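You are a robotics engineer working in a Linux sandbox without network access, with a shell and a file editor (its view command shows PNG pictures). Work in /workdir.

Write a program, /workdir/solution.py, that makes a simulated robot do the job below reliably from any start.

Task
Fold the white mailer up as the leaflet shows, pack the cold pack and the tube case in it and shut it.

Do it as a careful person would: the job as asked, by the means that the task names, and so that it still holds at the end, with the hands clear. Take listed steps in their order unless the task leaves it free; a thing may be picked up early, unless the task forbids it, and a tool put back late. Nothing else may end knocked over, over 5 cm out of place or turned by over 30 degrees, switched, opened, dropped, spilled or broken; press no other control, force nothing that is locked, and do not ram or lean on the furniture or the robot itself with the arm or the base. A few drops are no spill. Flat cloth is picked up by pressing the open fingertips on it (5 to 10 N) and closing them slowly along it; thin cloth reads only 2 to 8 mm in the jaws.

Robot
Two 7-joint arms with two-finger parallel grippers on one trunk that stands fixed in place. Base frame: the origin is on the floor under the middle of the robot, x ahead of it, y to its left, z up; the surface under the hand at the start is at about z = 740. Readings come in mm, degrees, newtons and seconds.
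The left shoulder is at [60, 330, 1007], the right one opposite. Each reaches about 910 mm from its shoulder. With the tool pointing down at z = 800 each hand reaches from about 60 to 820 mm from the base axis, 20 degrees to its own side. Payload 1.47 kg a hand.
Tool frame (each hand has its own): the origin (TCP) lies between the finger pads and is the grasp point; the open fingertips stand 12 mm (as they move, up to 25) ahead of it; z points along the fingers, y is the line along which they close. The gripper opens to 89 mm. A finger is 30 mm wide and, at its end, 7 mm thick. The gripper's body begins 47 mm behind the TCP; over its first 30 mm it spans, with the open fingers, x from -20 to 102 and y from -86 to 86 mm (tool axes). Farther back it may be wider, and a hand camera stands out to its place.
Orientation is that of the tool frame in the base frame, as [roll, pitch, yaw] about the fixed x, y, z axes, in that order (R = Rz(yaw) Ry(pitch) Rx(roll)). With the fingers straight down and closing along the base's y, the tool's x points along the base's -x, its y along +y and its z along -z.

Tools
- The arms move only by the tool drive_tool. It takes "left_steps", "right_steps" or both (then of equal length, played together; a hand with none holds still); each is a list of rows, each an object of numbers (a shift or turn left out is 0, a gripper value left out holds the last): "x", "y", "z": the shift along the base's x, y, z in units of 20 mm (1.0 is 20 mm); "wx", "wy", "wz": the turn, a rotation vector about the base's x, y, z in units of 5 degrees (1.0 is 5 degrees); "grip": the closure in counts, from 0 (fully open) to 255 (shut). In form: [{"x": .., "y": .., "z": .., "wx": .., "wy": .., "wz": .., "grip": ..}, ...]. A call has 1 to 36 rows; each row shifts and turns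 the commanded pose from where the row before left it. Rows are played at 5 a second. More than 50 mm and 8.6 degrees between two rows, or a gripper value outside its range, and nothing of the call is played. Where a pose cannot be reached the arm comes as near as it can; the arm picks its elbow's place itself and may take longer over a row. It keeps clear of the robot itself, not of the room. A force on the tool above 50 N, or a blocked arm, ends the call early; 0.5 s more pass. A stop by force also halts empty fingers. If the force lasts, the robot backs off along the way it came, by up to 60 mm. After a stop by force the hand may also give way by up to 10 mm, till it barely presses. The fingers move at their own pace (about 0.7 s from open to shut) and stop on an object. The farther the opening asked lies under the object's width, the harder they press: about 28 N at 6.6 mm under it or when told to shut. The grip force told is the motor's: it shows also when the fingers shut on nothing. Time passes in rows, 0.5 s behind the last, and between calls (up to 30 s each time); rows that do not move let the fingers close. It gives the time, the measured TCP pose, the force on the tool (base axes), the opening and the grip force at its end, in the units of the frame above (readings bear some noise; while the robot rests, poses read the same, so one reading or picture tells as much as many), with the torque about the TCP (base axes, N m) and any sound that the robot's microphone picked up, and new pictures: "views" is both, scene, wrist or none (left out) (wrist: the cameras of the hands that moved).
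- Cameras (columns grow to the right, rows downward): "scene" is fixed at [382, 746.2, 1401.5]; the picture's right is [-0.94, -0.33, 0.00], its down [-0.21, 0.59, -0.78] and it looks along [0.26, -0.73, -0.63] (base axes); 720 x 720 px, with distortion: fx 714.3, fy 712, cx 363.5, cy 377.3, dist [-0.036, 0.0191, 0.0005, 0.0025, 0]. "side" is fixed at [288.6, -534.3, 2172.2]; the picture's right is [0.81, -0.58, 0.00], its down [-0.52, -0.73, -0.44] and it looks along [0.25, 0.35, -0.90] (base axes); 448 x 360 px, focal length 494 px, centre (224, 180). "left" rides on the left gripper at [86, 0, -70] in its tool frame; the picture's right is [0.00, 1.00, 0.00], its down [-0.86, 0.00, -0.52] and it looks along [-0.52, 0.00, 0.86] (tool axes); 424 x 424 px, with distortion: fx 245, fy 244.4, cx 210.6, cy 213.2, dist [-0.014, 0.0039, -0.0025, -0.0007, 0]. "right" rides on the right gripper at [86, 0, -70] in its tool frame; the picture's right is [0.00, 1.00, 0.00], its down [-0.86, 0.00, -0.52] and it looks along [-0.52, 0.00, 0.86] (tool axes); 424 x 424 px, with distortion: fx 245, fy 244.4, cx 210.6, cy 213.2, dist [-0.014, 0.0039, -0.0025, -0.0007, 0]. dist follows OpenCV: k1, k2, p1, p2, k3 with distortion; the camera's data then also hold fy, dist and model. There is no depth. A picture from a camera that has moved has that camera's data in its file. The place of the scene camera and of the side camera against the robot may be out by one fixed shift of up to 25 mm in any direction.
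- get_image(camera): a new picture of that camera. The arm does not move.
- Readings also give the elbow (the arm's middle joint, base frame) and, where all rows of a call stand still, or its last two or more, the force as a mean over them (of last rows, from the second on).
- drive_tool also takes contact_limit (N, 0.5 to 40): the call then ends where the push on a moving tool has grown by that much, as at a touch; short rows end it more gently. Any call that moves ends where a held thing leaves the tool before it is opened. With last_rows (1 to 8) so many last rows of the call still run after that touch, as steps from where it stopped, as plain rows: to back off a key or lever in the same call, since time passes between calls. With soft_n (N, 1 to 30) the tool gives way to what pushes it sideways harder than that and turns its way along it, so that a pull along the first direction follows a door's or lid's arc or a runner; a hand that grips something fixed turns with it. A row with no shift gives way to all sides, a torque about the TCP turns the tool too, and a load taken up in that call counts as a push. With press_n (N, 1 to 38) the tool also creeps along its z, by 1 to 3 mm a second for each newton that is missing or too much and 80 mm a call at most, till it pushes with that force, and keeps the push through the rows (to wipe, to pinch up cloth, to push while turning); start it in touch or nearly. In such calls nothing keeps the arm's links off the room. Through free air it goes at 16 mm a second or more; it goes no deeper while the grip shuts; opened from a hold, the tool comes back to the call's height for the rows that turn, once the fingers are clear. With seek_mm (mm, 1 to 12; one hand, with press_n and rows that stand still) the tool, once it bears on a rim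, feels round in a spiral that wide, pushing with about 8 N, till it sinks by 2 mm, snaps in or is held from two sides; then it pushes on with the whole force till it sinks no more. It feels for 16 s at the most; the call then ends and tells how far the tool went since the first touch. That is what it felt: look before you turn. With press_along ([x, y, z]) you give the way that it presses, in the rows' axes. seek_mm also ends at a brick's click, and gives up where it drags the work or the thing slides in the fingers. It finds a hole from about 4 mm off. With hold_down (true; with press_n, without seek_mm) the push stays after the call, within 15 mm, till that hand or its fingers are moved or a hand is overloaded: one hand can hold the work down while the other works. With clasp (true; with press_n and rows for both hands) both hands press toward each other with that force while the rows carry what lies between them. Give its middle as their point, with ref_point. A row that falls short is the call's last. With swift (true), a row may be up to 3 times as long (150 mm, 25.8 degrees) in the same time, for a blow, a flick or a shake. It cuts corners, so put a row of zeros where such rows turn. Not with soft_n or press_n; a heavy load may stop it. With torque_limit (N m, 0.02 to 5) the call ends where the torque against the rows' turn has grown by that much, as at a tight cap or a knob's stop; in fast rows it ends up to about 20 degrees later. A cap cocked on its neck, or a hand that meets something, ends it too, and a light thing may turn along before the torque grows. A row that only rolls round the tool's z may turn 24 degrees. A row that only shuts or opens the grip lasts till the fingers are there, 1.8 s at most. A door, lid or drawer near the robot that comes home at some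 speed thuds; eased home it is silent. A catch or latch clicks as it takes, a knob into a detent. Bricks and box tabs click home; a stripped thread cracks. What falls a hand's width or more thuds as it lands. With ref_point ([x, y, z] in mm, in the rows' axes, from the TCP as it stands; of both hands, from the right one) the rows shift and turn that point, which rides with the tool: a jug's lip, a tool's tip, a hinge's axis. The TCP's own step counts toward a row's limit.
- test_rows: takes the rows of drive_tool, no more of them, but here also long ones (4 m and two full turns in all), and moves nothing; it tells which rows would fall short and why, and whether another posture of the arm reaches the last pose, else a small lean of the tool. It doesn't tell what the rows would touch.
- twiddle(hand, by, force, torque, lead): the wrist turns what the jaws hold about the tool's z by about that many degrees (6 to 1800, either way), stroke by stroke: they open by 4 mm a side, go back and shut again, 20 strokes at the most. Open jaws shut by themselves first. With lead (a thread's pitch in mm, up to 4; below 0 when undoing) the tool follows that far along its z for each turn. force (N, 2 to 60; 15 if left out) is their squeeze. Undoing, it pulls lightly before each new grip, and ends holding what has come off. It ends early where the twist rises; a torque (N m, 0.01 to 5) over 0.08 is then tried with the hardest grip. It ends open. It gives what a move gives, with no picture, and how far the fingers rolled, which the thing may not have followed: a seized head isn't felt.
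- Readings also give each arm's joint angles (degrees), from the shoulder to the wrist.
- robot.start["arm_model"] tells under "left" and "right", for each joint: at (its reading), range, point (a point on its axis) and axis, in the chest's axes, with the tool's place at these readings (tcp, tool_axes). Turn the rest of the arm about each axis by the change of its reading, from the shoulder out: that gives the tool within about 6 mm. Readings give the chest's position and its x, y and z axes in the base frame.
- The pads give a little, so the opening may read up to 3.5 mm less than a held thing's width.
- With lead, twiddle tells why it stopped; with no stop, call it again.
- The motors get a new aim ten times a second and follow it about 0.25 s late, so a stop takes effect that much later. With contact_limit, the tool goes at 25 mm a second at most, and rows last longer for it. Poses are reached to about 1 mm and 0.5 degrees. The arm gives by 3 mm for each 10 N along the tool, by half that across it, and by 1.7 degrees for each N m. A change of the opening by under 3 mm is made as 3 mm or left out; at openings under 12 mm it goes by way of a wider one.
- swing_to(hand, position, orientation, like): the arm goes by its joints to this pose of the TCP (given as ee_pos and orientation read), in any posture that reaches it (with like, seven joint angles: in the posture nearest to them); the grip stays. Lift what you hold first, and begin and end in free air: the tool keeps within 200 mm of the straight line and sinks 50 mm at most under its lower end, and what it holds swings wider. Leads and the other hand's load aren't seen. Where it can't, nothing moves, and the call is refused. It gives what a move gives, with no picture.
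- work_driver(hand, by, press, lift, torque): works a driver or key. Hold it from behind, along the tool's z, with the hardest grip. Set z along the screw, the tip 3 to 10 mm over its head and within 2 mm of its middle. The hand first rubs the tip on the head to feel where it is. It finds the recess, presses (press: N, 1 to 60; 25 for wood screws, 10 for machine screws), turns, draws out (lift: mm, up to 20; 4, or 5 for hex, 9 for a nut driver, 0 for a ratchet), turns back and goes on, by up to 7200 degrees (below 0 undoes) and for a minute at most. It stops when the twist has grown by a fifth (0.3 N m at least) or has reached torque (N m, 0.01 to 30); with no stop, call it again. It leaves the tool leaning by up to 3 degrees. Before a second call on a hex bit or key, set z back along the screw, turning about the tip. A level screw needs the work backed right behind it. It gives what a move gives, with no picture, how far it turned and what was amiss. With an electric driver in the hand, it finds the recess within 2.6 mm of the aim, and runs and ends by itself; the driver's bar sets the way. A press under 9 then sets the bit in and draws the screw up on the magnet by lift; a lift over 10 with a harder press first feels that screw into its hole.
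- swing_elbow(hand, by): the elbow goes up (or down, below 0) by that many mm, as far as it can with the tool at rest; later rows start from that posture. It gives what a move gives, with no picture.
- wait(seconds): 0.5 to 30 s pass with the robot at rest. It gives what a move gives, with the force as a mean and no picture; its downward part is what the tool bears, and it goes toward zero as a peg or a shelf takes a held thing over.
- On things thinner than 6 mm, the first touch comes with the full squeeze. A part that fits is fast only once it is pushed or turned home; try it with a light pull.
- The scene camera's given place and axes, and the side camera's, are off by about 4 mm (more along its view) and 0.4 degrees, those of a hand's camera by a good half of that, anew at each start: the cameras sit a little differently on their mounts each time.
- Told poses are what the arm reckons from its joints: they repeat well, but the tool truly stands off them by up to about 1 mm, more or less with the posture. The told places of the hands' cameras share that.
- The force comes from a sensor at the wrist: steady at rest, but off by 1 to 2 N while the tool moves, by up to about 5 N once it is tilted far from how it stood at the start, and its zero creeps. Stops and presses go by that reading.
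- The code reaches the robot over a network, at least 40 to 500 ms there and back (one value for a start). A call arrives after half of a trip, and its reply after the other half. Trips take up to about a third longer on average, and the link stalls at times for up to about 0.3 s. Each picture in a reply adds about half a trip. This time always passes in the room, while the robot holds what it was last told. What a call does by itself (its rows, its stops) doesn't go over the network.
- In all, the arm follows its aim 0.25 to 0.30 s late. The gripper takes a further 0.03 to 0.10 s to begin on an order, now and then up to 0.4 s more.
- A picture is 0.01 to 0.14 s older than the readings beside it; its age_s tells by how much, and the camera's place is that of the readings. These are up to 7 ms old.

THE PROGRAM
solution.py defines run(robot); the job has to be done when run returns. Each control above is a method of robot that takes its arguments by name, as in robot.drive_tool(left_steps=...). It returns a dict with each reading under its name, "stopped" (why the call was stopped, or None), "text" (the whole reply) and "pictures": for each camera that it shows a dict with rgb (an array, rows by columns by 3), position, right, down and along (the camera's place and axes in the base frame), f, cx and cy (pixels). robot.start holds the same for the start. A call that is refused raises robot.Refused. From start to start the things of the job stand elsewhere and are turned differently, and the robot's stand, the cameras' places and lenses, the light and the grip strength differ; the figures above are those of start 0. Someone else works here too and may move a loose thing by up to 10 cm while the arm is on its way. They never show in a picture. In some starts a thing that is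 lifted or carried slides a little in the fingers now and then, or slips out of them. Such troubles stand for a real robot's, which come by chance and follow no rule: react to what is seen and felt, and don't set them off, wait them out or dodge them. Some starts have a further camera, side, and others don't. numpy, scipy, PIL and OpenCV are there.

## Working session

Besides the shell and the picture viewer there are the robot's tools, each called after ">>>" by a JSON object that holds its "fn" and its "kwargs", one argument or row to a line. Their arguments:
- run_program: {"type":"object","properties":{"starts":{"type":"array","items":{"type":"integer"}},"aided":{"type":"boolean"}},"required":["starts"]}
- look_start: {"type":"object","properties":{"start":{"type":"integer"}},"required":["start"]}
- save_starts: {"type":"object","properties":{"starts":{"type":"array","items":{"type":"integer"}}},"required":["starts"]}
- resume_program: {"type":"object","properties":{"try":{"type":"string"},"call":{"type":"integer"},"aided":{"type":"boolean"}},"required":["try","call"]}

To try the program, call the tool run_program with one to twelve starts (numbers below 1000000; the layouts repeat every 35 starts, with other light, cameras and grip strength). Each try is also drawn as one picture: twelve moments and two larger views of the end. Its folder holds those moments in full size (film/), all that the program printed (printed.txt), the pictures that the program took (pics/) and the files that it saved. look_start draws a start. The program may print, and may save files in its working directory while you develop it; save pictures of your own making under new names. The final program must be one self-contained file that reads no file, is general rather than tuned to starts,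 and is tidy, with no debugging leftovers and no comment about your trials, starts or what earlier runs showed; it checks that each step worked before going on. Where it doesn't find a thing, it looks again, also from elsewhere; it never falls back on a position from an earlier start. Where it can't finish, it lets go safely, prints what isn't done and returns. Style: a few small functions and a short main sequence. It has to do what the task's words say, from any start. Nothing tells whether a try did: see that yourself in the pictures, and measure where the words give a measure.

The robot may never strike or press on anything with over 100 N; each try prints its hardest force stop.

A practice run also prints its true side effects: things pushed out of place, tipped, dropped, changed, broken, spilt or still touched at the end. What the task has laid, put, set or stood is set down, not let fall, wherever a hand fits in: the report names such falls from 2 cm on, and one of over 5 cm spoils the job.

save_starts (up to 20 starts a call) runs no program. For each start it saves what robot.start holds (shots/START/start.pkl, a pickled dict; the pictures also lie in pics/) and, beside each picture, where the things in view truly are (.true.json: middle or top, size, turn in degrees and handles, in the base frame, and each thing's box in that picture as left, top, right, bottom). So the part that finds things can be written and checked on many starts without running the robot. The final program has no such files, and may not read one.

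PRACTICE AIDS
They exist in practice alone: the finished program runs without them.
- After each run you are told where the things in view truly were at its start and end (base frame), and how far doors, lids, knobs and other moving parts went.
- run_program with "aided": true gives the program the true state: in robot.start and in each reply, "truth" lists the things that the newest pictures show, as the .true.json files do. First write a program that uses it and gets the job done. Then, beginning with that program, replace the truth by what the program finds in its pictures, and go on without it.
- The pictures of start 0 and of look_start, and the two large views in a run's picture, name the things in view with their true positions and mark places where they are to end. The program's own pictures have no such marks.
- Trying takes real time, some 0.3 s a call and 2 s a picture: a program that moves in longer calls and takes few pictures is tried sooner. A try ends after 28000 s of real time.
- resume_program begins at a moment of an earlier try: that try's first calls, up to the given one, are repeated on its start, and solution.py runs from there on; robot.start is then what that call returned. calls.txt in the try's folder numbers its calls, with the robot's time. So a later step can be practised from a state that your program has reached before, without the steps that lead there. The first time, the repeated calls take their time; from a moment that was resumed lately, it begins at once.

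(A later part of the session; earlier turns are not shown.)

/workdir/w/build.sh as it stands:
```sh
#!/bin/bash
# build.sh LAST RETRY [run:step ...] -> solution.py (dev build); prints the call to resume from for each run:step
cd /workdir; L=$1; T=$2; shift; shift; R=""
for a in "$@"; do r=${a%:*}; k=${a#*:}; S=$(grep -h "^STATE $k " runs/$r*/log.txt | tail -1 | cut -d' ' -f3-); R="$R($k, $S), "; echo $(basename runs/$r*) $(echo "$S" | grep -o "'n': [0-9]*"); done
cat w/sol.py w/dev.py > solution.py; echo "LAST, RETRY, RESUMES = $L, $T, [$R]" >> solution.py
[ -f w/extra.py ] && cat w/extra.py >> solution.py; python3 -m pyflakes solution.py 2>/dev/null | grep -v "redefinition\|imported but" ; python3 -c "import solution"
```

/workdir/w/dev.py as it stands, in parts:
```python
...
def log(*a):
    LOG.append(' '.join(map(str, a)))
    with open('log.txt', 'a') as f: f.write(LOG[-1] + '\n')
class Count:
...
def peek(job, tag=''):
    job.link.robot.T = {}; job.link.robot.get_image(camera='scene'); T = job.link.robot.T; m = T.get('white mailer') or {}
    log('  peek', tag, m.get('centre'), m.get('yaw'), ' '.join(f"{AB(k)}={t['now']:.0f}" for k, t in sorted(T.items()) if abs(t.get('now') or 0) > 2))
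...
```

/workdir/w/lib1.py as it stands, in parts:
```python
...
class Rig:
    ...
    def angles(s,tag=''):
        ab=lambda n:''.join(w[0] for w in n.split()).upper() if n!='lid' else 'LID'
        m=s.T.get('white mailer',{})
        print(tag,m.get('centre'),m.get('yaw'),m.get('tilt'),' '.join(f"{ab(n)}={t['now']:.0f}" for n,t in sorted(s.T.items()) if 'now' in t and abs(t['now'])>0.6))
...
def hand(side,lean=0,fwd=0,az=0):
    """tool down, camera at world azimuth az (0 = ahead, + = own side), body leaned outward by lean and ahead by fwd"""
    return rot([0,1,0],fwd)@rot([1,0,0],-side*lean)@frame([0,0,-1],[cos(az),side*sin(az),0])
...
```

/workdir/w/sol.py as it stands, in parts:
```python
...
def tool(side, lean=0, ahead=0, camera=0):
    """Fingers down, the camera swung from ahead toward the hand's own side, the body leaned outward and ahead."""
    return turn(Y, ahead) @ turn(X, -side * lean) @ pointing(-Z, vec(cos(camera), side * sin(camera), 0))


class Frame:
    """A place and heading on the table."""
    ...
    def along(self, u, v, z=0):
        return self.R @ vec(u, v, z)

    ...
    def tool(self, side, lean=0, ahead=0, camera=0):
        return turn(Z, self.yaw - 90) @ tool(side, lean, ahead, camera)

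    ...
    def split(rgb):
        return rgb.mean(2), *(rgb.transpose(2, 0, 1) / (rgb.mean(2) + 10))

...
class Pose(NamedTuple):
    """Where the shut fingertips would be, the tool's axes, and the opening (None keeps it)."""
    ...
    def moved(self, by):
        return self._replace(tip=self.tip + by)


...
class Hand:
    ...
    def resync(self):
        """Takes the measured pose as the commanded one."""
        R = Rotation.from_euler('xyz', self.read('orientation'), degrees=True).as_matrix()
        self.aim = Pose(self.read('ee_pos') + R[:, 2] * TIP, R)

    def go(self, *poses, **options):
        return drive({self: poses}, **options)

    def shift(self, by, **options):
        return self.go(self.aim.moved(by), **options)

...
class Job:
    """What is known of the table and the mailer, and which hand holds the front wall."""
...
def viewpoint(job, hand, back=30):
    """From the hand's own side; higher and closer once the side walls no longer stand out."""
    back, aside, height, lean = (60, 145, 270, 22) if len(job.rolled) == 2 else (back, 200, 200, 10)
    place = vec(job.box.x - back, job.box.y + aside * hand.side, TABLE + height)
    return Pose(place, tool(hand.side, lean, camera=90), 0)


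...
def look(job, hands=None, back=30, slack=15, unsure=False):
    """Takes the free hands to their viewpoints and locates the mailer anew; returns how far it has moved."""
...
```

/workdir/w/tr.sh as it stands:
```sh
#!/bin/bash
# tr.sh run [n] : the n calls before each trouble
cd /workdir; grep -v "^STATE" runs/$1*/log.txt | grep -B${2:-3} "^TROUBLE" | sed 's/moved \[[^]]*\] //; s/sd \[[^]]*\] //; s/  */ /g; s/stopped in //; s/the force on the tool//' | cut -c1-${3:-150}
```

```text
truly, at the start (base frame, mm): white mailer middle [569.0, 94.0, 741.0], turned -95.0 degrees; cold pack middle [680.0, 385.0, 748.0], turned -93.0 degrees; white mailer inside top [573.0, 94.0, 743.0], turned -95.0 degrees; tube case middle [726.0, -149.0, 751.0], turned -37.0 degrees; white mailer right wall top middle [556.0, -65.0, 741.0], turned to 0.0 degrees (shut 90.0, open 0.0); white mailer right inner wall middle [553.0, -99.0, 741.0], turned to 0.0 degrees (shut 90.0, open 0.0); white mailer right front ear middle [475.0, -12.0, 741.0], turned to -0.0 degrees (shut 90.0, open 0.0); white mailer right outer wall middle [558.0, -30.0, 741.0], turned to -0.0 degrees (shut 90.0, open 0.0); white mailer left front ear middle [494.0, 215.0, 741.0], turned to -0.0 degrees (shut 90.0, open 0.0); white mailer left inner wall middle [584.0, 288.0, 741.0], turned to 0.0 degrees (shut 90.0, open 0.0); white mailer right back ear middle [643.0, -26.0, 741.0], turned to 0.0 degrees (shut 90.0, open 0.0); white mailer left wall top middle [581.0, 254.0, 741.0], turned to 0.0 degrees (shut 90.0, open 0.0); white mailer left outer wall middle [579.0, 219.0, 741.0], turned to -0.0 degrees (shut 90.0, open 0.0); white mailer front wall middle [484.0, 101.0, 741.0], turned to 0.0 degrees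 (shut 90.0, open 0.0); white mailer back wall middle [654.0, 87.0, 741.0], turned to -0.0 degrees (shut 90.0, open 0.0); white mailer right lid wing middle [729.0, -24.0, 741.0], turned to 0.0 degrees (shut 90.0, open 0.0)
truly, at the end (base frame, mm): white mailer middle [474.0, -1.0, 741.0], turned 89.0 degrees; cold pack middle [478.0, -3.0, 751.0], turned -90.0 degrees; white mailer inside top [470.0, -1.0, 743.0], turned 89.0 degrees; tube case middle [477.0, -1.0, 771.0], turned -91.0 degrees; white mailer left wall top middle [473.0, -91.0, 805.0], turned to 80.5 degrees (shut 90.0, open 0.0); white mailer right wall top middle [476.0, 89.0, 805.0], turned to 80.1 degrees (shut 90.0, open 0.0); white mailer left lid wing middle [472.0, -80.0, 779.0], turned to 95.8 degrees (shut 90.0, open 0.0); white mailer left back ear middle [443.0, -90.0, 771.0], turned to 89.5 degrees (shut 90.0, open 0.0); white mailer right lid wing middle [475.0, 82.0, 779.0], turned to 89.1 degrees (shut 90.0, open 0.0); white mailer right back ear middle [446.0, 90.0, 771.0], turned to 89.5 degrees (shut 90.0, open 0.0); white mailer left outer wall middle [473.0, -94.0, 773.0], turned to 89.6 degrees (shut 90.0, open 0.0); white mailer left inner wall middle [473.0, -87.0, 775.0], turned to 98.8 degrees (shut 90.0, open 0.0); white mailer right outer wall middle [476.0, 93.0, 773.0], turned to 89.6 degrees (shut 90.0, open 0.0); white mailer right inner wall middle [476.0, 86.0, 775.0], turned to 99.2 degrees (shut 90.0, open 0.0); white mailer lid middle [474.0, -1.0, 802.0], turned to 91.3 degrees (shut 90.0, open 0.0); white mailer left front ear middle [503.0, -91.0, 772.0], turned to 89.5 degrees (shut 90.0, open 0.0)
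truly, parts that move: white mailer right wall top turns from 90 (shut) to 0 (open) degrees: 0 at the start, 0 to 99 on the way, 80.1 at the end; white mailer right inner wall turns from 90 (shut) to 0 (open) degrees: 0 at the start, 0 to 110.3 on the way, 99.2 at the end; white mailer right front ear turns from 90 (shut) to 0 (open) degrees: -0 at the start, -7.2 to 162.3 on the way, 89.5 at the end; white mailer right outer wall turns from 90 (shut) to 0 (open) degrees: -0 at the start, -0.4 to 90.4 on the way, 89.6 at the end; white mailer left front ear turns from 90 (shut) to 0 (open) degrees: -0 at the start, -7.2 to 160.3 on the way, 89.5 at the end; white mailer left inner wall turns from 90 (shut) to 0 (open) degrees: 0 at the start, 0 to 110.1 on the way, 98.8 at the end; white mailer right back ear turns from 90 (shut) to 0 (open) degrees: 0 at the start, -25.4 to 165.2 on the way, 89.5 at the end; white mailer left wall top turns from 90 (shut) to 0 (open) degrees: 0 at the start, 0 to 99 on the way, 80.5 at the end
The mailer is folded, packed and shut.

start 66: the program ran to its end; ended at 723 s after 340 calls; force stops 0; side effects: none; picture: runs/070_start66/film.png
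truly, at the start (base frame, mm): white mailer middle [491.0, -47.0, 741.0], turned -65.0 degrees; cold pack middle [507.0, 357.0, 748.0], turned 13.0 degrees; white mailer inside top [495.0, -45.0, 743.0], turned -65.0 degrees; tube case middle [513.0, -368.0, 751.0], turned -113.0 degrees; white mailer left lid wing middle [599.0, 121.0, 741.0], turned to 0.0 degrees (shut 90.0, open 0.0); white mailer left back ear middle [518.0, 92.0, 741.0], turned to 0.0 degrees (shut 90.0, open 0.0); white mailer left inner wall middle [408.0, 128.0, 741.0], turned to 0.0 degrees (shut 90.0, open 0.0); white mailer left wall top middle [422.0, 97.0, 741.0], turned to 0.0 degrees (shut 90.0, open 0.0); white mailer left outer wall middle [437.0, 66.0, 741.0], turned to -0.0 degrees (shut 90.0, open 0.0); white mailer lid middle [644.0, 26.0, 741.0], turned to -0.0 degrees (shut 90.0, open 0.0); white mailer back wall middle [568.0, -10.0, 741.0], turned to -0.0 degrees (shut 90.0, open 0.0); white mailer tuck flap middle [716.0, 60.0, 741.0], turned to -0.0 degrees (shut 90.0, open 0.0); white mailer right front ear middle [464.0, -186.0, 741.0], turned to -0.0 degrees (shut 90.0, open 0.0); white mailer left front ear middle [366.0, 19.0, 741.0], turned to -0.0 degrees (shut 90.0, open 0.0); white mailer front wall middle [414.0, -84.0, 741.0], turned to 0.0 degrees (shut 90.0, open 0.0); white mailer right outer wall middle [545.0, -160.0, 741.0], turned to -0.0 degrees (shut 90.0, open 0.0)
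truly, at the end (base frame, mm): white mailer middle [475.0, 1.0, 741.0], turned 89.0 degrees; cold pack middle [481.0, 6.0, 751.0], turned 89.0 degrees; white mailer inside top [471.0, 1.0, 743.0], turned 89.0 degrees; tube case middle [480.0, 1.0, 771.0], turned -90.0 degrees; white mailer left wall top middle [474.0, -89.0, 805.0], turned to 80.3 degrees (shut 90.0, open 0.0); white mailer right wall top middle [476.0, 91.0, 805.0], turned to 80.5 degrees (shut 90.0, open 0.0); white mailer left lid wing middle [473.0, -82.0, 779.0], turned to 89.1 degrees (shut 90.0, open 0.0); white mailer left back ear middle [444.0, -89.0, 771.0], turned to 89.5 degrees (shut 90.0, open 0.0); white mailer right back ear middle [447.0, 91.0, 771.0], turned to 89.5 degrees (shut 90.0, open 0.0); white mailer right lid wing middle [475.0, 80.0, 779.0], turned to 96.1 degrees (shut 90.0, open 0.0); white mailer left outer wall middle [474.0, -93.0, 773.0], turned to 89.6 degrees (shut 90.0, open 0.0); white mailer left inner wall middle [474.0, -86.0, 775.0], turned to 99.0 degrees (shut 90.0, open 0.0); white mailer right outer wall middle [476.0, 94.0, 773.0], turned to 89.6 degrees (shut 90.0, open 0.0); white mailer right inner wall middle [476.0, 87.0, 775.0], turned to 98.8 degrees (shut 90.0, open 0.0); white mailer left front ear middle [504.0, -90.0, 772.0], turned to 89.5 degrees (shut 90.0, open 0.0); white mailer lid middle [475.0, 1.0, 802.0], turned to 91.3 degrees (shut 90.0, open 0.0)
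truly, parts that move: white mailer left lid wing turns from 90 (shut) to 0 (open) degrees: 0 at the start, -8.7 to 172 on the way, 89.1 at the end; white mailer left back ear turns from 90 (shut) to 0 (open) degrees: 0 at the start, -27.9 to 168.2 on the way, 89.5 at the end; white mailer left inner wall turns from 90 (shut) to 0 (open) degrees: 0 at the start, 0 to 109.9 on the way, 99 at the end; white mailer left wall top turns from 90 (shut) to 0 (open) degrees: 0 at the start, 0 to 99.1 on the way, 80.3 at the end; white mailer left outer wall turns from 90 (shut) to 0 (open) degrees: -0 at the start, -0.2 to 90.4 on the way, 89.6 at the end; white mailer lid turns from 90 (shut) to 0 (open) degrees: -0 at the start, -33.9 to 91.3 on the way, 91.3 at the end; white mailer back wall turns from 90 (shut) to 0 (open) degrees: -0 at the start, -0.1 to 146.8 on the way, 91.2 at the end; white mailer tuck flap turns from 90 (shut) to 0 (open) degrees: -0 at the start, -0 to 120 on the way, 88.3 at the end
The mailer is folded, packed and shut.

start 67: the program ran to its end; ended at 724 s after 330 calls; force stops 0; side effects: none; picture: runs/070_start67/film.png
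truly, at the start (base frame, mm): white mailer middle [637.0, -25.0, 741.0], turned 145.0 degrees; cold pack middle [731.0, 421.0, 748.0], turned -67.0 degrees; white mailer inside top [635.0, -28.0, 743.0], turned 145.0 degrees; tube case middle [776.0, -334.0, 751.0], turned 155.0 degrees; white mailer right inner wall middle [478.0, 86.0, 741.0], turned to 0.0 degrees (shut 90.0, open 0.0); white mailer right wall top middle [506.0, 67.0, 741.0], turned to -0.0 degrees (shut 90.0, open 0.0); white mailer left lid wing middle [627.0, -224.0, 741.0], turned to 0.0 degrees (shut 90.0, open 0.0); white mailer right outer wall middle [535.0, 47.0, 741.0], turned to -0.0 degrees (shut 90.0, open 0.0); white mailer right front ear middle [592.0, 109.0, 741.0], turned to -0.0 degrees (shut 90.0, open 0.0); white mailer tuck flap middle [495.0, -230.0, 741.0], turned to -0.0 degrees (shut 90.0, open 0.0); white mailer lid middle [540.0, -164.0, 741.0], turned to -0.0 degrees (shut 90.0, open 0.0); white mailer right back ear middle [496.0, -29.0, 741.0], turned to 0.0 degrees (shut 90.0, open 0.0); white mailer left back ear middle [683.0, -159.0, 741.0], turned to 0.0 degrees (shut 90.0, open 0.0); white mailer back wall middle [588.0, -95.0, 741.0], turned to -0.0 degrees (shut 90.0, open 0.0); white mailer right lid wing middle [454.0, -104.0, 741.0], turned to 0.0 degrees (shut 90.0, open 0.0); white mailer left outer wall middle [740.0, -96.0, 741.0], turned to -0.0 degrees (shut 90.0, open 0.0)
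truly, at the end (base frame, mm): white mailer middle [526.0, -3.0, 741.0], turned 89.0 degrees; cold pack middle [530.0, -5.0, 751.0], turned -91.0 degrees; white mailer inside top [522.0, -3.0, 743.0], turned 89.0 degrees; tube case middle [532.0, -3.0, 771.0], turned 88.0 degrees; white mailer left wall top middle [524.0, -93.0, 805.0], turned to 80.6 degrees (shut 90.0, open 0.0); white mailer right wall top middle [529.0, 87.0, 805.0], turned to 81.8 degrees (shut 90.0, open 0.0); white mailer left lid wing middle [523.0, -82.0, 779.0], turned to 96.3 degrees (shut 90.0, open 0.0); white mailer right lid wing middle [527.0, 79.0, 779.0], turned to 89.1 degrees (shut 90.0, open 0.0); white mailer left back ear middle [495.0, -92.0, 771.0], turned to 89.5 degrees (shut 90.0, open 0.0); white mailer right back ear middle [499.0, 88.0, 771.0], turned to 89.5 degrees (shut 90.0, open 0.0); white mailer left outer wall middle [524.0, -97.0, 773.0], turned to 89.6 degrees (shut 90.0, open 0.0); white mailer left inner wall middle [524.0, -89.0, 775.0], turned to 98.6 degrees (shut 90.0, open 0.0); white mailer right outer wall middle [529.0, 90.0, 773.0], turned to 89.6 degrees (shut 90.0, open 0.0); white mailer right inner wall middle [529.0, 83.0, 775.0], turned to 97.5 degrees (shut 90.0, open 0.0); white mailer left front ear middle [555.0, -94.0, 772.0], turned to 89.5 degrees (shut 90.0, open 0.0); white mailer lid middle [526.0, -3.0, 802.0], turned to 91.3 degrees (shut 90.0, open 0.0)
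truly, parts that move: white mailer right inner wall turns from 90 (shut) to 0 (open) degrees: 0 at the start, 0 to 99.5 on the way, 97.5 at the end; white mailer right wall top turns from 90 (shut) to 0 (open) degrees: -0 at the start, -0 to 98.4 on the way, 81.8 at the end; white mailer left lid wing turns from 90 (shut) to 0 (open) degrees: 0 at the start, 0 to 172 on the way, 96.3 at the end; white mailer right outer wall turns from 90 (shut) to 0 (open) degrees: -0 at the start, -0.4 to 90.4 on the way, 89.6 at the end; white mailer right front ear turns from 90 (shut) to 0 (open) degrees: -0 at the start, -5.6 to 160.9 on the way, 89.5 at the end; white mailer tuck flap turns from 90 (shut) to 0 (open) degrees: -0 at the start, -0 to 120.2 on the way, 88.2 at the end; white mailer lid turns from 90 (shut) to 0 (open) degrees: -0 at the start, -34.8 to 91.3 on the way, 91.3 at the end; white mailer right back ear turns from 90 (shut) to 0 (open) degrees: 0 at the start, -25.2 to 163.8 on the way, 89.5 at the end
pack: the tube case is not under the hand
The mailer is folded, packed and shut.

start 68: the program ran to its end; ended at 403 s after 176 calls; force stops 0; side effects: none; picture: runs/070_start68/film.png
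truly, at the start (base frame, mm): white mailer middle [512.0, 25.0, 741.0], turned -114.0 degrees; cold pack middle [600.0, 400.0, 748.0], turned -18.0 degrees; white mailer inside top [515.0, 24.0, 743.0], turned -114.0 degrees; tube case middle [730.0, -301.0, 751.0], turned 87.0 degrees; white mailer right lid wing middle [623.0, -140.0, 741.0], turned to 0.0 degrees (shut 90.0, open 0.0); white mailer left front ear middle [482.0, 164.0, 741.0], turned to -0.0 degrees (shut 90.0, open 0.0); white mailer right back ear middle [542.0, -113.0, 741.0], turned to 0.0 degrees (shut 90.0, open 0.0); white mailer front wall middle [434.0, 60.0, 741.0], turned to 0.0 degrees (shut 90.0, open 0.0); white mailer left outer wall middle [563.0, 139.0, 741.0], turned to -0.0 degrees (shut 90.0, open 0.0); white mailer left wall top middle [577.0, 171.0, 741.0], turned to 0.0 degrees (shut 90.0, open 0.0); white mailer right inner wall middle [432.0, -152.0, 741.0], turned to 0.0 degrees (shut 90.0, open 0.0); white mailer left inner wall middle [591.0, 202.0, 741.0], turned to 0.0 degrees (shut 90.0, open 0.0); white mailer right wall top middle [446.0, -120.0, 741.0], turned to 0.0 degrees (shut 90.0, open 0.0); white mailer right outer wall middle [461.0, -89.0, 741.0], turned to -0.0 degrees (shut 90.0, open 0.0); white mailer lid middle [666.0, -44.0, 741.0], turned to -0.0 degrees (shut 90.0, open 0.0); white mailer tuck flap middle [740.0, -77.0, 741.0], turned to -0.0 degrees (shut 90.0, open 0.0)
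truly, at the end (base frame, mm): white mailer middle [401.0, 51.0, 741.0], turned 174.0 degrees; cold pack middle [600.0, 400.0, 748.0], turned -18.0 degrees; white mailer inside top [401.0, 47.0, 743.0], turned 174.0 degrees; tube case middle [730.0, -301.0, 751.0], turned 87.0 degrees; white mailer tuck flap middle [390.0, -48.0, 932.0], turned to 1.0 degrees (shut 90.0, open 0.0); white mailer lid middle [392.0, -30.0, 854.0], turned to 0.7 degrees (shut 90.0, open 0.0); white mailer left lid wing middle [497.0, -42.0, 854.0], turned to 0.3 degrees (shut 90.0, open 0.0); white mailer right lid wing middle [288.0, -18.0, 854.0], turned to 0.2 degrees (shut 90.0, open 0.0); white mailer back wall middle [395.0, -11.0, 772.0], turned to 76.0 degrees (shut 90.0, open 0.0); white mailer left back ear middle [506.0, -28.0, 769.0], turned to -13.8 degrees (shut 90.0, open 0.0); white mailer right back ear middle [282.0, -3.0, 769.0], turned to -13.8 degrees (shut 90.0, open 0.0); white mailer front wall middle [411.0, 135.0, 742.0], turned to 0.7 degrees (shut 90.0, open 0.0); white mailer left outer wall middle [526.0, 37.0, 742.0], turned to 0.0 degrees (shut 90.0, open 0.0); white mailer left front ear middle [524.0, 122.0, 742.0], turned to 0.0 degrees (shut 90.0, open 0.0); white mailer right outer wall middle [277.0, 65.0, 741.0], turned to -0.4 degrees (shut 90.0, open 0.0); white mailer left wall top middle [560.0, 33.0, 742.0], turned to -0.0 degrees (shut 90.0, open 0.0)
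truly, parts that move: white mailer right lid wing turns from 90 (shut) to 0 (open) degrees: 0 at the start, 0 to 0.3 on the way, 0.2 at the end; white mailer left front ear turns from 90 (shut) to 0 (open) degrees: -0 at the start, -0 to 0.1 on the way, 0 at the end; white mailer right back ear turns from 90 (shut) to 0 (open) degrees: 0 at the start, -28.4 to 0.1 on the way, -13.8 at the end; white mailer front wall turns from 90 (shut) to 0 (open) degrees: 0 at the start, 0 to 7.7 on the way, 0.7 at the end; white mailer left outer wall turns from 90 (shut) to 0 (open) degrees: -0 at the start, -0 to 0.8 on the way, 0 at the end; white mailer left wall top turns from 90 (shut) to 0 (open) degrees: 0 at the start, 0 to 0 on the way, -0 at the end; white mailer right inner wall turns from 90 (shut) to 0 (open) degrees: 0 at the start, 0 to 0 on the way, -0 at the end; white mailer left inner wall turns from 90 (shut) to 0 (open) degrees: 0 at the start, 0 to 0 on the way, -0 at the end
raise_front_wall: the blank has moved off the edge
raise_front_wall: the blank has moved off the edge
raise_front_wall: the blank has moved off the edge
raise_front_wall: the blank has moved off the edge
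raise_front_wall: the blank has moved off the edge
raise_front_wall: the blank has moved off the edge
Not done: raise front wall, turn to bench, fold ears, fold ears, raise side wall, roll side wall, raise side wall, roll side wall, fold flap, fold wing, fold wing, pack, pack, shut lid.
```

View /workdir/runs/070_start63/film.png

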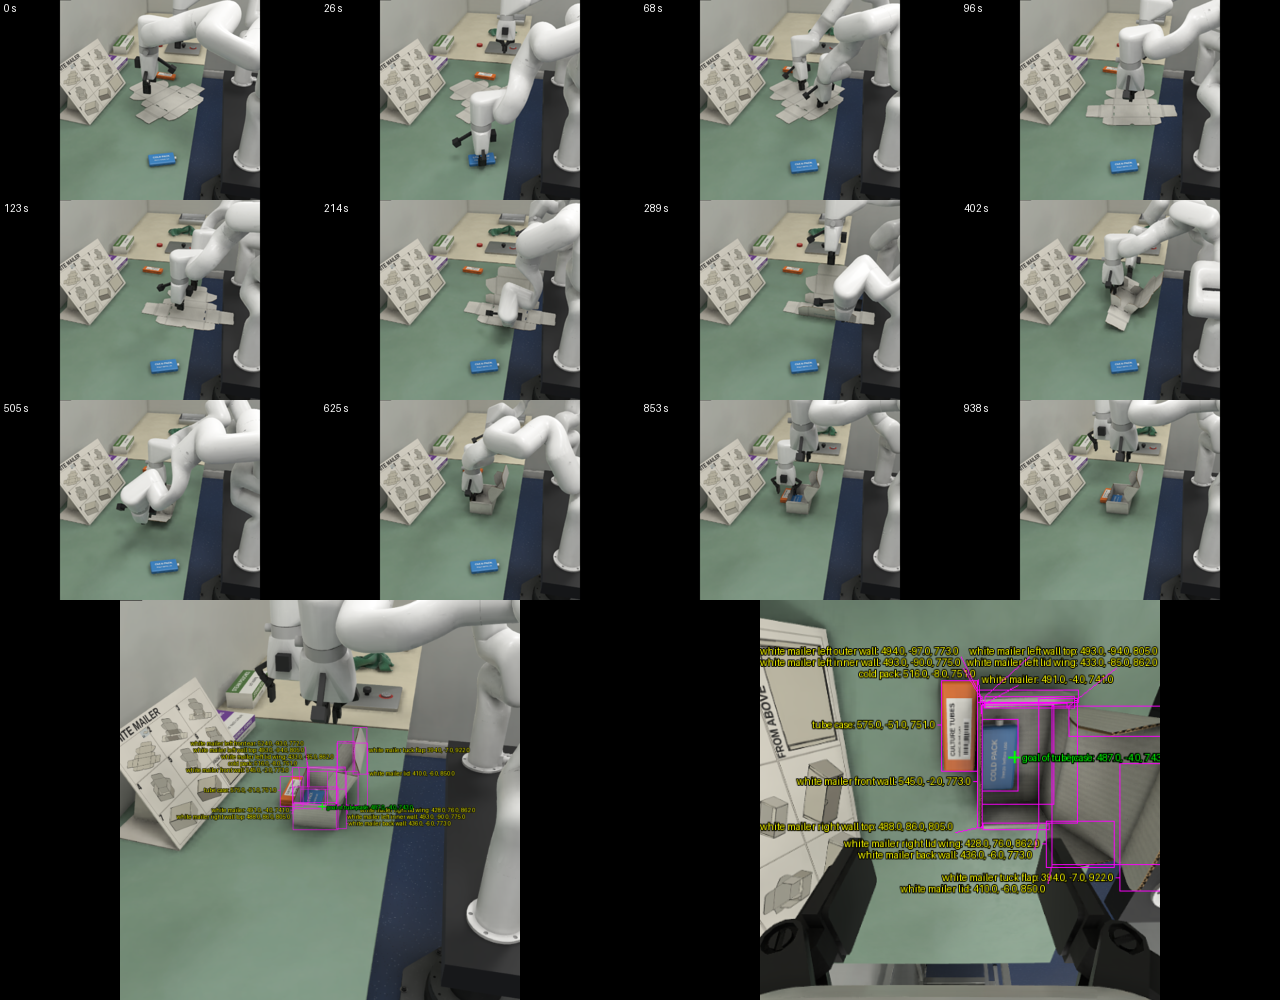

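View /workdir/runs/070_start68/film.png

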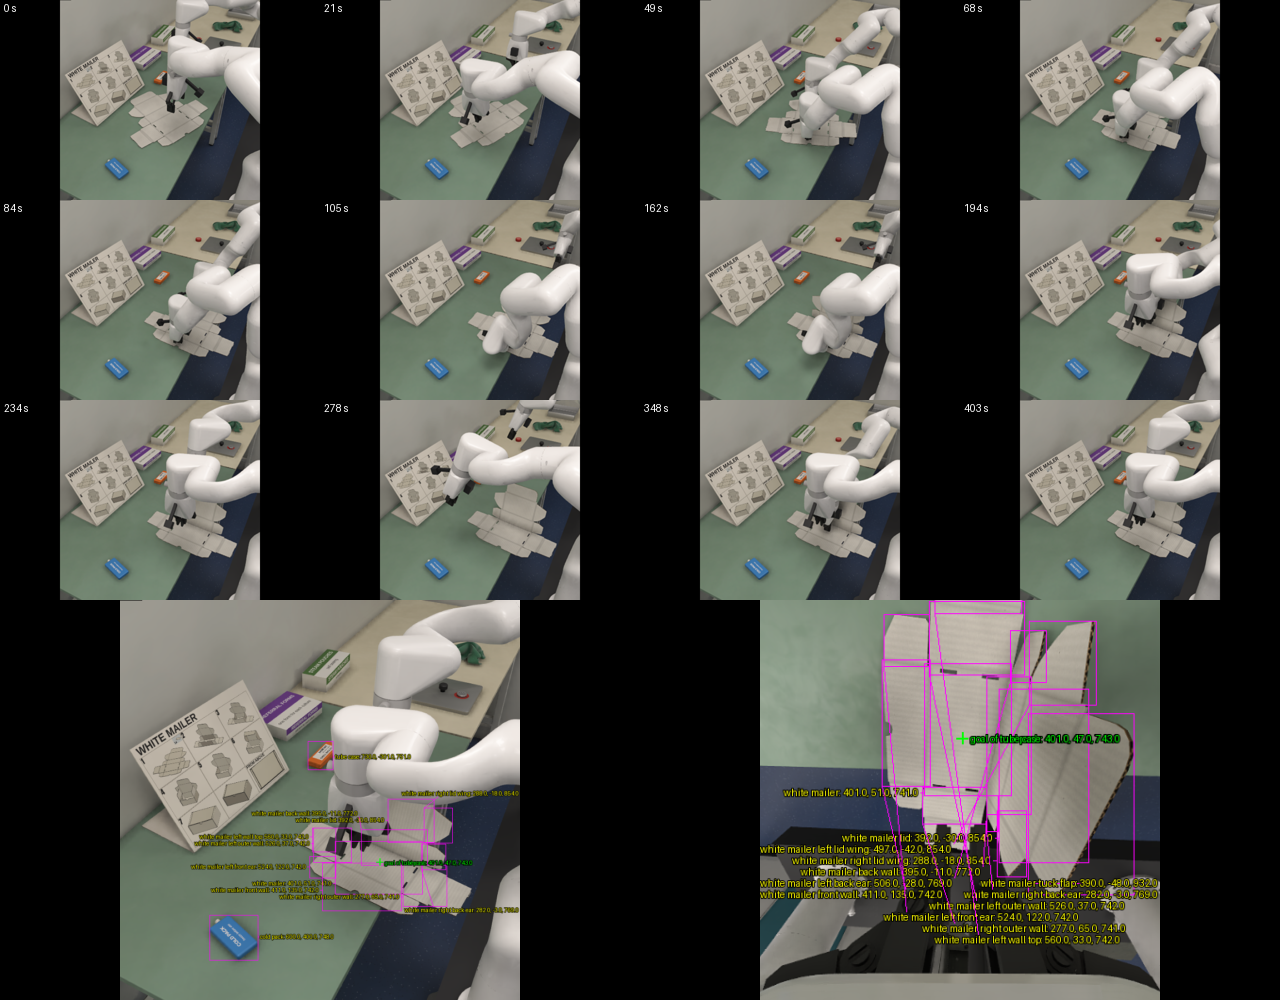

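```bash
cd /workdir; cp w/sol.py w/sol_v5.py; ls runs/070_start68 runs/070_start68/pics | head -60; sed -n 1,130p runs/070_start68/calls.txt | cut -c1-200 | tail -75
```

```text
runs/070_start68:
calls.txt
film
film.png
pics
printed.txt
solution.py

runs/070_start68/pics:
000_left.json
000_left.png
000_right.json
000_right.png
000_scene.json
000_scene.png
000_side.json
000_side.png
005_left.json
005_left.png
006_right.json
006_right.png
009_left.json
009_left.png
010_right.json
010_right.png
014_left.json
014_left.png
016_right.json
016_right.png
026_left.json
026_left.png
027_right.json
027_right.png
036_left.json
036_left.png
037_right.json
037_right.png
045_left.json
045_left.png
046_right.json
046_right.png
055_left.json
055_left.png
056_right.json
056_right.png
062_right.json
062_right.png
077_left.json
077_left.png
078_right.json
078_right.png
085_left.json
085_left.png
098_left.json
098_left.png
099_right.json
099_right.png
102_left.json
102_left.png
103_right.json
56 167.2 s drive_tool
57 167.5 s get_image
58 168.0 s get_image
59 172.2 s drive_tool
60 174.8 s drive_tool
61 176.0 s drive_tool
62 177.9 s drive_tool
63 178.9 s drive_tool
64 179.3 s get_image
65 180.8 s wait
66 182.9 s drive_tool
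67 184.8 s drive_tool
68 185.8 s drive_tool
69 192.5 s drive_tool
70 194.4 s drive_tool
71 196.2 s drive_tool
72 199.4 s swing_to
73 201.8 s swing_to
74 203.7 s drive_tool
75 204.0 s get_image
76 204.5 s get_image
77 209.8 s drive_tool
78 210.2 s get_image
79 210.7 s get_image
80 214.9 s drive_tool
81 217.6 s drive_tool
82 218.8 s drive_tool
83 220.7 s drive_tool
84 221.8 s drive_tool
85 222.1 s get_image
86 223.7 s wait
87 225.7 s drive_tool
88 227.6 s drive_tool
89 228.7 s drive_tool
90 230.7 s drive_tool
91 232.6 s drive_tool
92 234.5 s drive_tool
93 237.1 s swing_to
94 239.8 s swing_to
95 242.4 s drive_tool
96 242.8 s get_image
97 243.3 s get_image
98 248.5 s drive_tool
99 248.9 s get_image
100 249.4 s get_image
101 253.6 s drive_tool
102 256.2 s drive_tool
103 257.5 s drive_tool
104 259.4 s drive_tool
105 260.4 s drive_tool
106 260.7 s get_image
107 262.3 s wait
108 264.4 s drive_tool
109 266.2 s drive_tool
110 267.3 s drive_tool
111 269.4 s drive_tool
112 271.2 s drive_tool
113 273.1 s drive_tool
114 275.8 s swing_to
115 278.4 s swing_to
116 281.1 s drive_tool
117 281.4 s get_image
118 281.9 s get_image
119 287.3 s drive_tool
120 287.7 s get_image
121 288.2 s get_image
122 292.4 s drive_tool
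123 294.9 s drive_tool
124 296.1 s drive_tool
125 298.0 s drive_tool
126 299.1 s drive_tool
127 299.4 s get_image
128 301.0 s wait
129 303.0 s drive_tool
130 304.9 s drive_tool
```

```bash
cd /workdir; ls runs/070_start63/pics/*.png | tail -95 | xargs -n1 basename | tr '\n' ' '; echo; cat w/mont.py; cat runs/070_start68/pics/055_left.json; for r in 069_start42 069_start50; do w/tr.sh $r 6 170; done; grep -l "left the tool" runs/06*/log.txt; grep -h -B3 "TROUBLE.*left the tool\|TROUBLE.*slipped" runs/06[4-8]*/log.txt | cut -c1-120 | head -60
```

```text
121_left.png 122_right.png 129_left.png 144_left.png 145_right.png 155_left.png 169_left.png 174_left.png 175_right.png 183_right.png 196_right.png 205_right.png 212_right.png 225_right.png 231_left.png 232_right.png 239_left.png 248_left.png 264_left.png 273_left.png 279_left.png 281_left.png 288_left.png 289_right.png 296_right.png 304_right.png 306_right.png 312_left.png 313_right.png 315_left.png 320_left.png 321_right.png 324_left.png 327_left.png 332_left.png 335_right.png 336_left.png 342_left.png 343_right.png 345_left.png 349_left.png 350_right.png 352_right.png 356_right.png 358_right.png 363_right.png 366_left.png 367_right.png 380_left.png 381_right.png 383_left.png 384_right.png 386_left.png 387_right.png 389_right.png 393_right.png 395_right.png 409_left.png 410_right.png 414_left.png 415_right.png 417_left.png 418_right.png 420_left.png 421_right.png 423_right.png 427_right.png 429_right.png 443_left.png 444_right.png 446_left.png 447_right.png 449_left.png 450_right.png 452_right.png 456_right.png 458_right.png 472_left.png 473_right.png 475_left.png 476_right.png 478_left.png 479_right.png 481_right.png 485_right.png 487_right.png 501_left.png 502_right.png 504_left.png 505_right.png 507_left.png 508_right.png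 510_right.png 514_right.png 516_right.png 
import sys
from PIL import Image, ImageDraw
def mont(files,out='/workdir/w/m.png',size=None,cols=4):
    ims=[Image.open(f).convert('RGB') for f in files]
    if size: ims=[i.resize((size,int(size*i.height/i.width)),Image.LANCZOS) for i in ims]
    w=max(i.width for i in ims); h=max(i.height for i in ims); cols=min(cols,len(ims))
    W=Image.new('RGB',(w*cols,h*((len(ims)+cols-1)//cols)))
    for k,i in enumerate(ims):
        ImageDraw.Draw(i).text((3,3),files[k].split('/')[-1],fill=(255,255,0)); W.paste(i,(w*(k%cols),h*(k//cols)))
    W.save(out)
if __name__=='__main__':
    mont(sys.argv[3:],size=int(sys.argv[1]),cols=int(sys.argv[2]))
{"position": [359.1, 357.0, 1016.9], "right": [1.0, -0.0008, -0.0008], "down": [-0.0001, -0.7534, 0.6576], "along": [-0.0011, -0.6576, -0.7534], "f": 245.0, "cx": 210.6, "cy": 213.2, "fy": 244.4, "dist": [-0.014, 0.0039, -0.0025, -0.0007, 0], "model": "radial", "age_s": 0.037} #264 drive t622 l [564 459 795] F[-0.2 -0.1 0.2] w78.8 g0 J[-16 24 2 116 -1 40 -47] 
 #265 drive t624 l [564 459 769] F[-0.3 0.1 -0.1] w78.8 g0 J[-16 27 2 117 -1 37 -47] 
 #266 drive t626 l [564 459 769] F[ 0. 0.1 -0.1] w54.8 g27 J[-16 27 2 117 -2 37 -47] 
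 #267 drive t627 l [564 459 785] F[-0.2 0. -1.1] w54.8 g28 J[-16 25 2 117 -1 39 -47] 
 in hand [ 0.9 -2.6 0.4] est [565.1 458.3 763.7] ([565.0, 458.0, 764.0], -33.0, 0)
 #269 drive t630 l [576 330 786] F[-0.1 0.2 0.2] w47.2 g0 J[ 6 24 -6 118 4 39 28] row 9 (left hand): the held thing left the tool; the commanded pose is now the measured 
TROUBLE Trouble('row 9 (left hand): the held thing left the tool; the commanded pose is now the measured one')
 #313 drive t686 r [ 640 -309 797] F[-0.1 -0.8 -0.5] w72.0 g0 J[ 3 33 -2 101 1 46 89] 
 #314 drive t688 r [ 640 -308 770] F[-0.5 -0.5 -0.5] w72.0 g0 J[ 4 36 -2 101 1 43 89] 
 #315 drive t690 r [ 640 -308 772] F[-0.8 -0.7 1.7] w48.0 g20 J[ 4 36 -2 101 1 43 89] 
 #316 drive t691 r [ 640 -308 786] F[-0.2 -0.8 -1.2] w48.0 g21 J[ 4 34 -2 101 1 45 89] 
 in hand [-0.6 -5.6 2. ] est [ 640.6 -308.1 767.8] ([640.0, -308.0, 766.0], -88.0, 0)
 #318 drive t692 r [ 596 -227 787] F[-0.5 0.8 1.9] w40.0 g0 J[ 10 28 0 111 2 41 97] row 5 (right hand): the held thing left the tool; the commanded pose is now the measur
TROUBLE Trouble('row 5 (right hand): the held thing left the tool; the commanded pose is now the measured one')
runs/060_start2/log.txt
runs/062_start4/log.txt
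runs/063_start4/log.txt
runs/064_start13/log.txt
runs/064_start22/log.txt
runs/064_start6/log.txt
runs/066_start13/log.txt
runs/066_start20/log.txt
runs/066_start24/log.txt
runs/066_start27/log.txt
runs/068_start12/log.txt
runs/068_start14/log.txt
runs/068_start18/log.txt
runs/068_start21/log.txt
runs/068_start34/log.txt
runs/068_start8/log.txt
runs/069_start35/log.txt
runs/069_start36/log.txt
runs/069_start38/log.txt
runs/069_start40/log.txt
runs/069_start42/log.txt
runs/069_start44/log.txt
runs/069_start45/log.txt
runs/069_start46/log.txt
runs/069_start50/log.txt
runs/069_start54/log.txt
   #14 drive t27 l [608 384 769] F[-0.1  0.2  0.4] w55.2 g22 J[ -4  31  -2 109   2  40  55] 
   #15 drive t28 l [609 384 785] F[-0.2  0.  -0.7] w55.2 g22 J[ -4  30  -2 109   2  42  56] 
   #16 drive t30 l [628 480 785] F[-0.2  0.   0.1] w46.4 g0 J[-12  36  -4  99   3  46  45] stopped in row 4 (left hand):
TROUBLE Trouble('stopped in row 4 (left hand): the held thing left the tool; the commanded pose is now the measured one'
--
   #274 drive t670 l [724 526 785] F[ 0.6  0.5 -0.2] w55.2 g21 J[-16  58  -2  59   2  63  82] 
  in hand [ 0.6 -2.5  1. ] est [723.7 527.2 763.6] ([725.0, 523.0, 764.0], -80.0, 0)
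   #276 drive t673 l [695 430 786] F[0.4 0.5 0.6] w44.3 g0 J[-8 46 -1 81  1 54 87] stopped in row 5 (left hand): the hel
TROUBLE Trouble('stopped in row 5 (left hand): the held thing left the tool; the commanded pose is now the measured one'
--
   #299 drive t670 l [611 328 786] F[ 0.5  0.2 -1.5] w55.2 g27 J[ -2  29   2 109  -2  42 -34] 
  in hand [-1.2 -2.7 -0.8] est [610.4 329.  763.8] ([612.0, 328.0, 765.0], -35.0, 0)
   #301 drive t672 l [597 273 786] F[ 0.6  0.3 -0.4] w47.2 g0 J[ 14  28  -8 112   5  40  28] stopped in row 8 (left hand
TROUBLE Trouble('stopped in row 8 (left hand): the held thing left the tool; the commanded pose is now the measured one'
--
   #329 drive t710 l [601 290 785] F[ 0.2  0.  -1.8] w54.8 g28 J[  4  28   0 111   0  41   8] 
  in hand [-1.4 -0.5 -1.8] est [599.4 290.3 761.5] ([602.0, 290.0, 764.0], 4.0, 0)
   #331 drive t712 l [594 266 786] F[ 0.4 -0.1 -0.3] w47.2 g0 J[ 12  27  -5 112   2  41  37] stopped in row 4 (left hand
TROUBLE Trouble('stopped in row 4 (left hand): the held thing left the tool; the commanded pose is now the measured one'
```

```bash
cd /workdir/runs/070_start63/pics; python3 ../../../w/mont.py 320 4 352_right.png 363_right.png 366_left.png 367_right.png 380_left.png 381_right.png 386_left.png 387_right.png 389_right.png 393_right.png 395_right.png 423_right.png; cd ..; grep -n "" calls.txt | sed -n 318,365p | tr '\n' ';'
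```

```text
318:318 711.6 s drive_tool;319:319 711.9 s get_image;320:320 716.0 s drive_tool;321:321 717.0 s drive_tool;322:322 717.1 s get_image;323:323 717.5 s get_image;324:324 719.5 s drive_tool;325:325 720.7 s wait;326:326 722.6 s drive_tool;327:327 724.3 s drive_tool;328:328 725.2 s drive_tool;329:329 727.1 s drive_tool;330:330 728.9 s drive_tool;331:331 730.3 s drive_tool;332:332 733.5 s swing_to;333:333 736.2 s swing_to;334:334 738.1 s drive_tool;335:335 738.2 s get_image;336:336 738.5 s get_image;337:337 742.4 s drive_tool;338:338 742.6 s get_image;339:339 742.8 s get_image;340:340 744.0 s drive_tool;341:341 744.3 s get_image;342:342 744.6 s get_image;343:343 746.9 s drive_tool;344:344 747.0 s get_image;345:345 749.2 s drive_tool;346:346 751.8 s swing_to;347:347 753.5 s drive_tool;348:348 753.6 s get_image;349:349 754.9 s drive_tool;350:350 755.1 s get_image;351:351 756.3 s drive_tool;352:352 758.5 s drive_tool;353:353 759.7 s wait;354:354 761.6 s drive_tool;355:355 763.3 s drive_tool;356:356 764.2 s drive_tool;357:357 767.0 s drive_tool;358:358 768.8 s drive_tool;359:359 770.5 s drive_tool;360:360 773.7 s swing_to;361:361 776.4 s swing_to;362:362 778.5 s drive_tool;363:363 778.7 s get_image;364:364 779.0 s get_image;365:365 781.0 s swing_to;
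```

View /workdir/w/m.png

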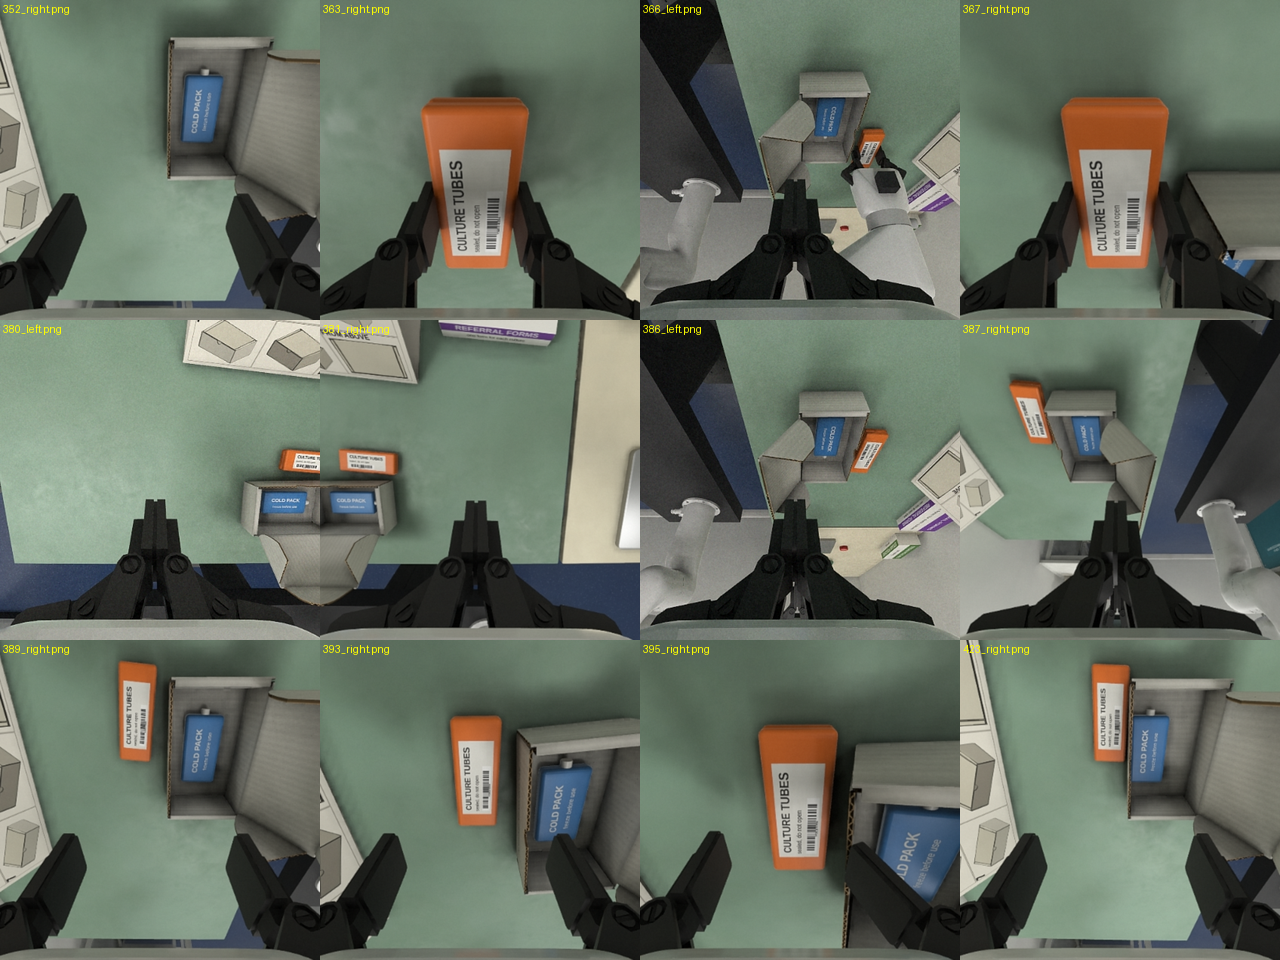

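```bash
cd /workdir; grep -h "^STATE 15" runs/069_start42/log.txt | tail -1 | cut -c1-1500; cat > w/extra.py <<'E'
def setup(robot, step=15, like='069_start42'):
    global JOB
    JOB = job = Job(Count(robot))
    job.folds.update(FOLDS); job.angles.update({k: v[0] for k, v in FOLDS.items()}); job.rolled = {1, -1}; job.lid_side = 1
    peek(job); m = job.link.robot.T['white mailer']; job.box = Frame(*m['centre'][:2], m['yaw']); job.edge = job.box.x - 70
    return job
def where(job, name):
    job.link.robot.T = {}; job.link.robot.get_image(camera='scene'); job.link.robot.get_image(camera='right'); t = job.link.robot.T[name]; m = job.link.robot.T['white mailer']
    log('WHERE', name, t['centre'], t['yaw'], t['tilt'], 'box', m['centre'], m['yaw']); return Frame(*t['centre'][:2], t['yaw'])
def run(robot):
    job = setup(robot); hand = job.hands[-1]; name = 'tube case'
    look(job)
    for force, travel in ((3, 30), (6, 30), (12, 30)):
        item = where(job, name)
        R = job.box.tool(-1)
        top = Pose(item(0, 0, 22), R, 0)
        hand.go(top.moved(Z * 130), top.moved(Z * 10))
        hand.go(top.moved(-Z * 3), step=3, contact_limit=2)
        press = dict(press_n=force, press_along=[0, 0, -1])
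        hand.go(hand.aim, rows=4, **press)
        hand.shift(job.box.along(0, -travel), step=5, contact_limit=25, **press)
        hand.shift(Z * 110); hand.resync()
        hand.go(viewpoint(job, hand))
    where(job, name)
E
python3 - <<'E'
import re
S=eval([l for l in open('/workdir/runs/069_start42/log.txt') if l.startswith('STATE 15')][-1].split(' ',2)[2].replace('np.float64',''))
open('/workdir/w/extra.py','a').write('FOLDS = %r\n'%S['folds'])
E
w/build.sh 20 True
```

```text
STATE 15 {'box': [474.12, 1.75, 89.16], 'edge': 396.44, 'lid_side': 1, 'rolled': [1, -1], 'holder': None, 'folds': {'front wall': (90, 1), 'back wall': (89, 1), 'lid': (-30, 8), 'flap': (55, 8), 'left front ear': (90, 0.5), 'left back ear': (90, 0.5), 'left wing': (94, 2), 'left outer wall': (90, 0.5), 'left wall top': (80, 0.5), 'left inner wall': (99, 0.5), 'right front ear': (90, 0.5), 'right back ear': (90, 0.5), 'right wing': (94, 2), 'right outer wall': (90, 0.5), 'right wall top': (80, 0.5), 'right inner wall': (99, 0.5)}, 'angles': {'front wall': 90.2, 'back wall': 89.2, 'lid': -30.9, 'flap': 50.9, 'left front ear': 90.0, 'left back ear': 90.0, 'left wing': 94.0, 'left outer wall': 89.9, 'left wall top': 80.0, 'left inner wall': 99.0, 'right front ear': 90.0, 'right back ear': 90.0, 'right wing': 93.9, 'right outer wall': 89.9, 'right wall top': 80.0, 'right inner wall': 99.0}, 'err': {1: [1.36, -2.52, 4.35, -0.03, -0.2, 0.04], -1: [-0.98, -1.24, 2.36, 0.03, -0.04, 0.35]}, 'aim': {1: [[414.12, 146.75, 1010.0], [115.23, 115.23, -22.4]], -1: [[415.33, -142.05, 1010.0], [-115.23, 115.23, 22.4]]}, 'n': 315, 't': 695.1}
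```

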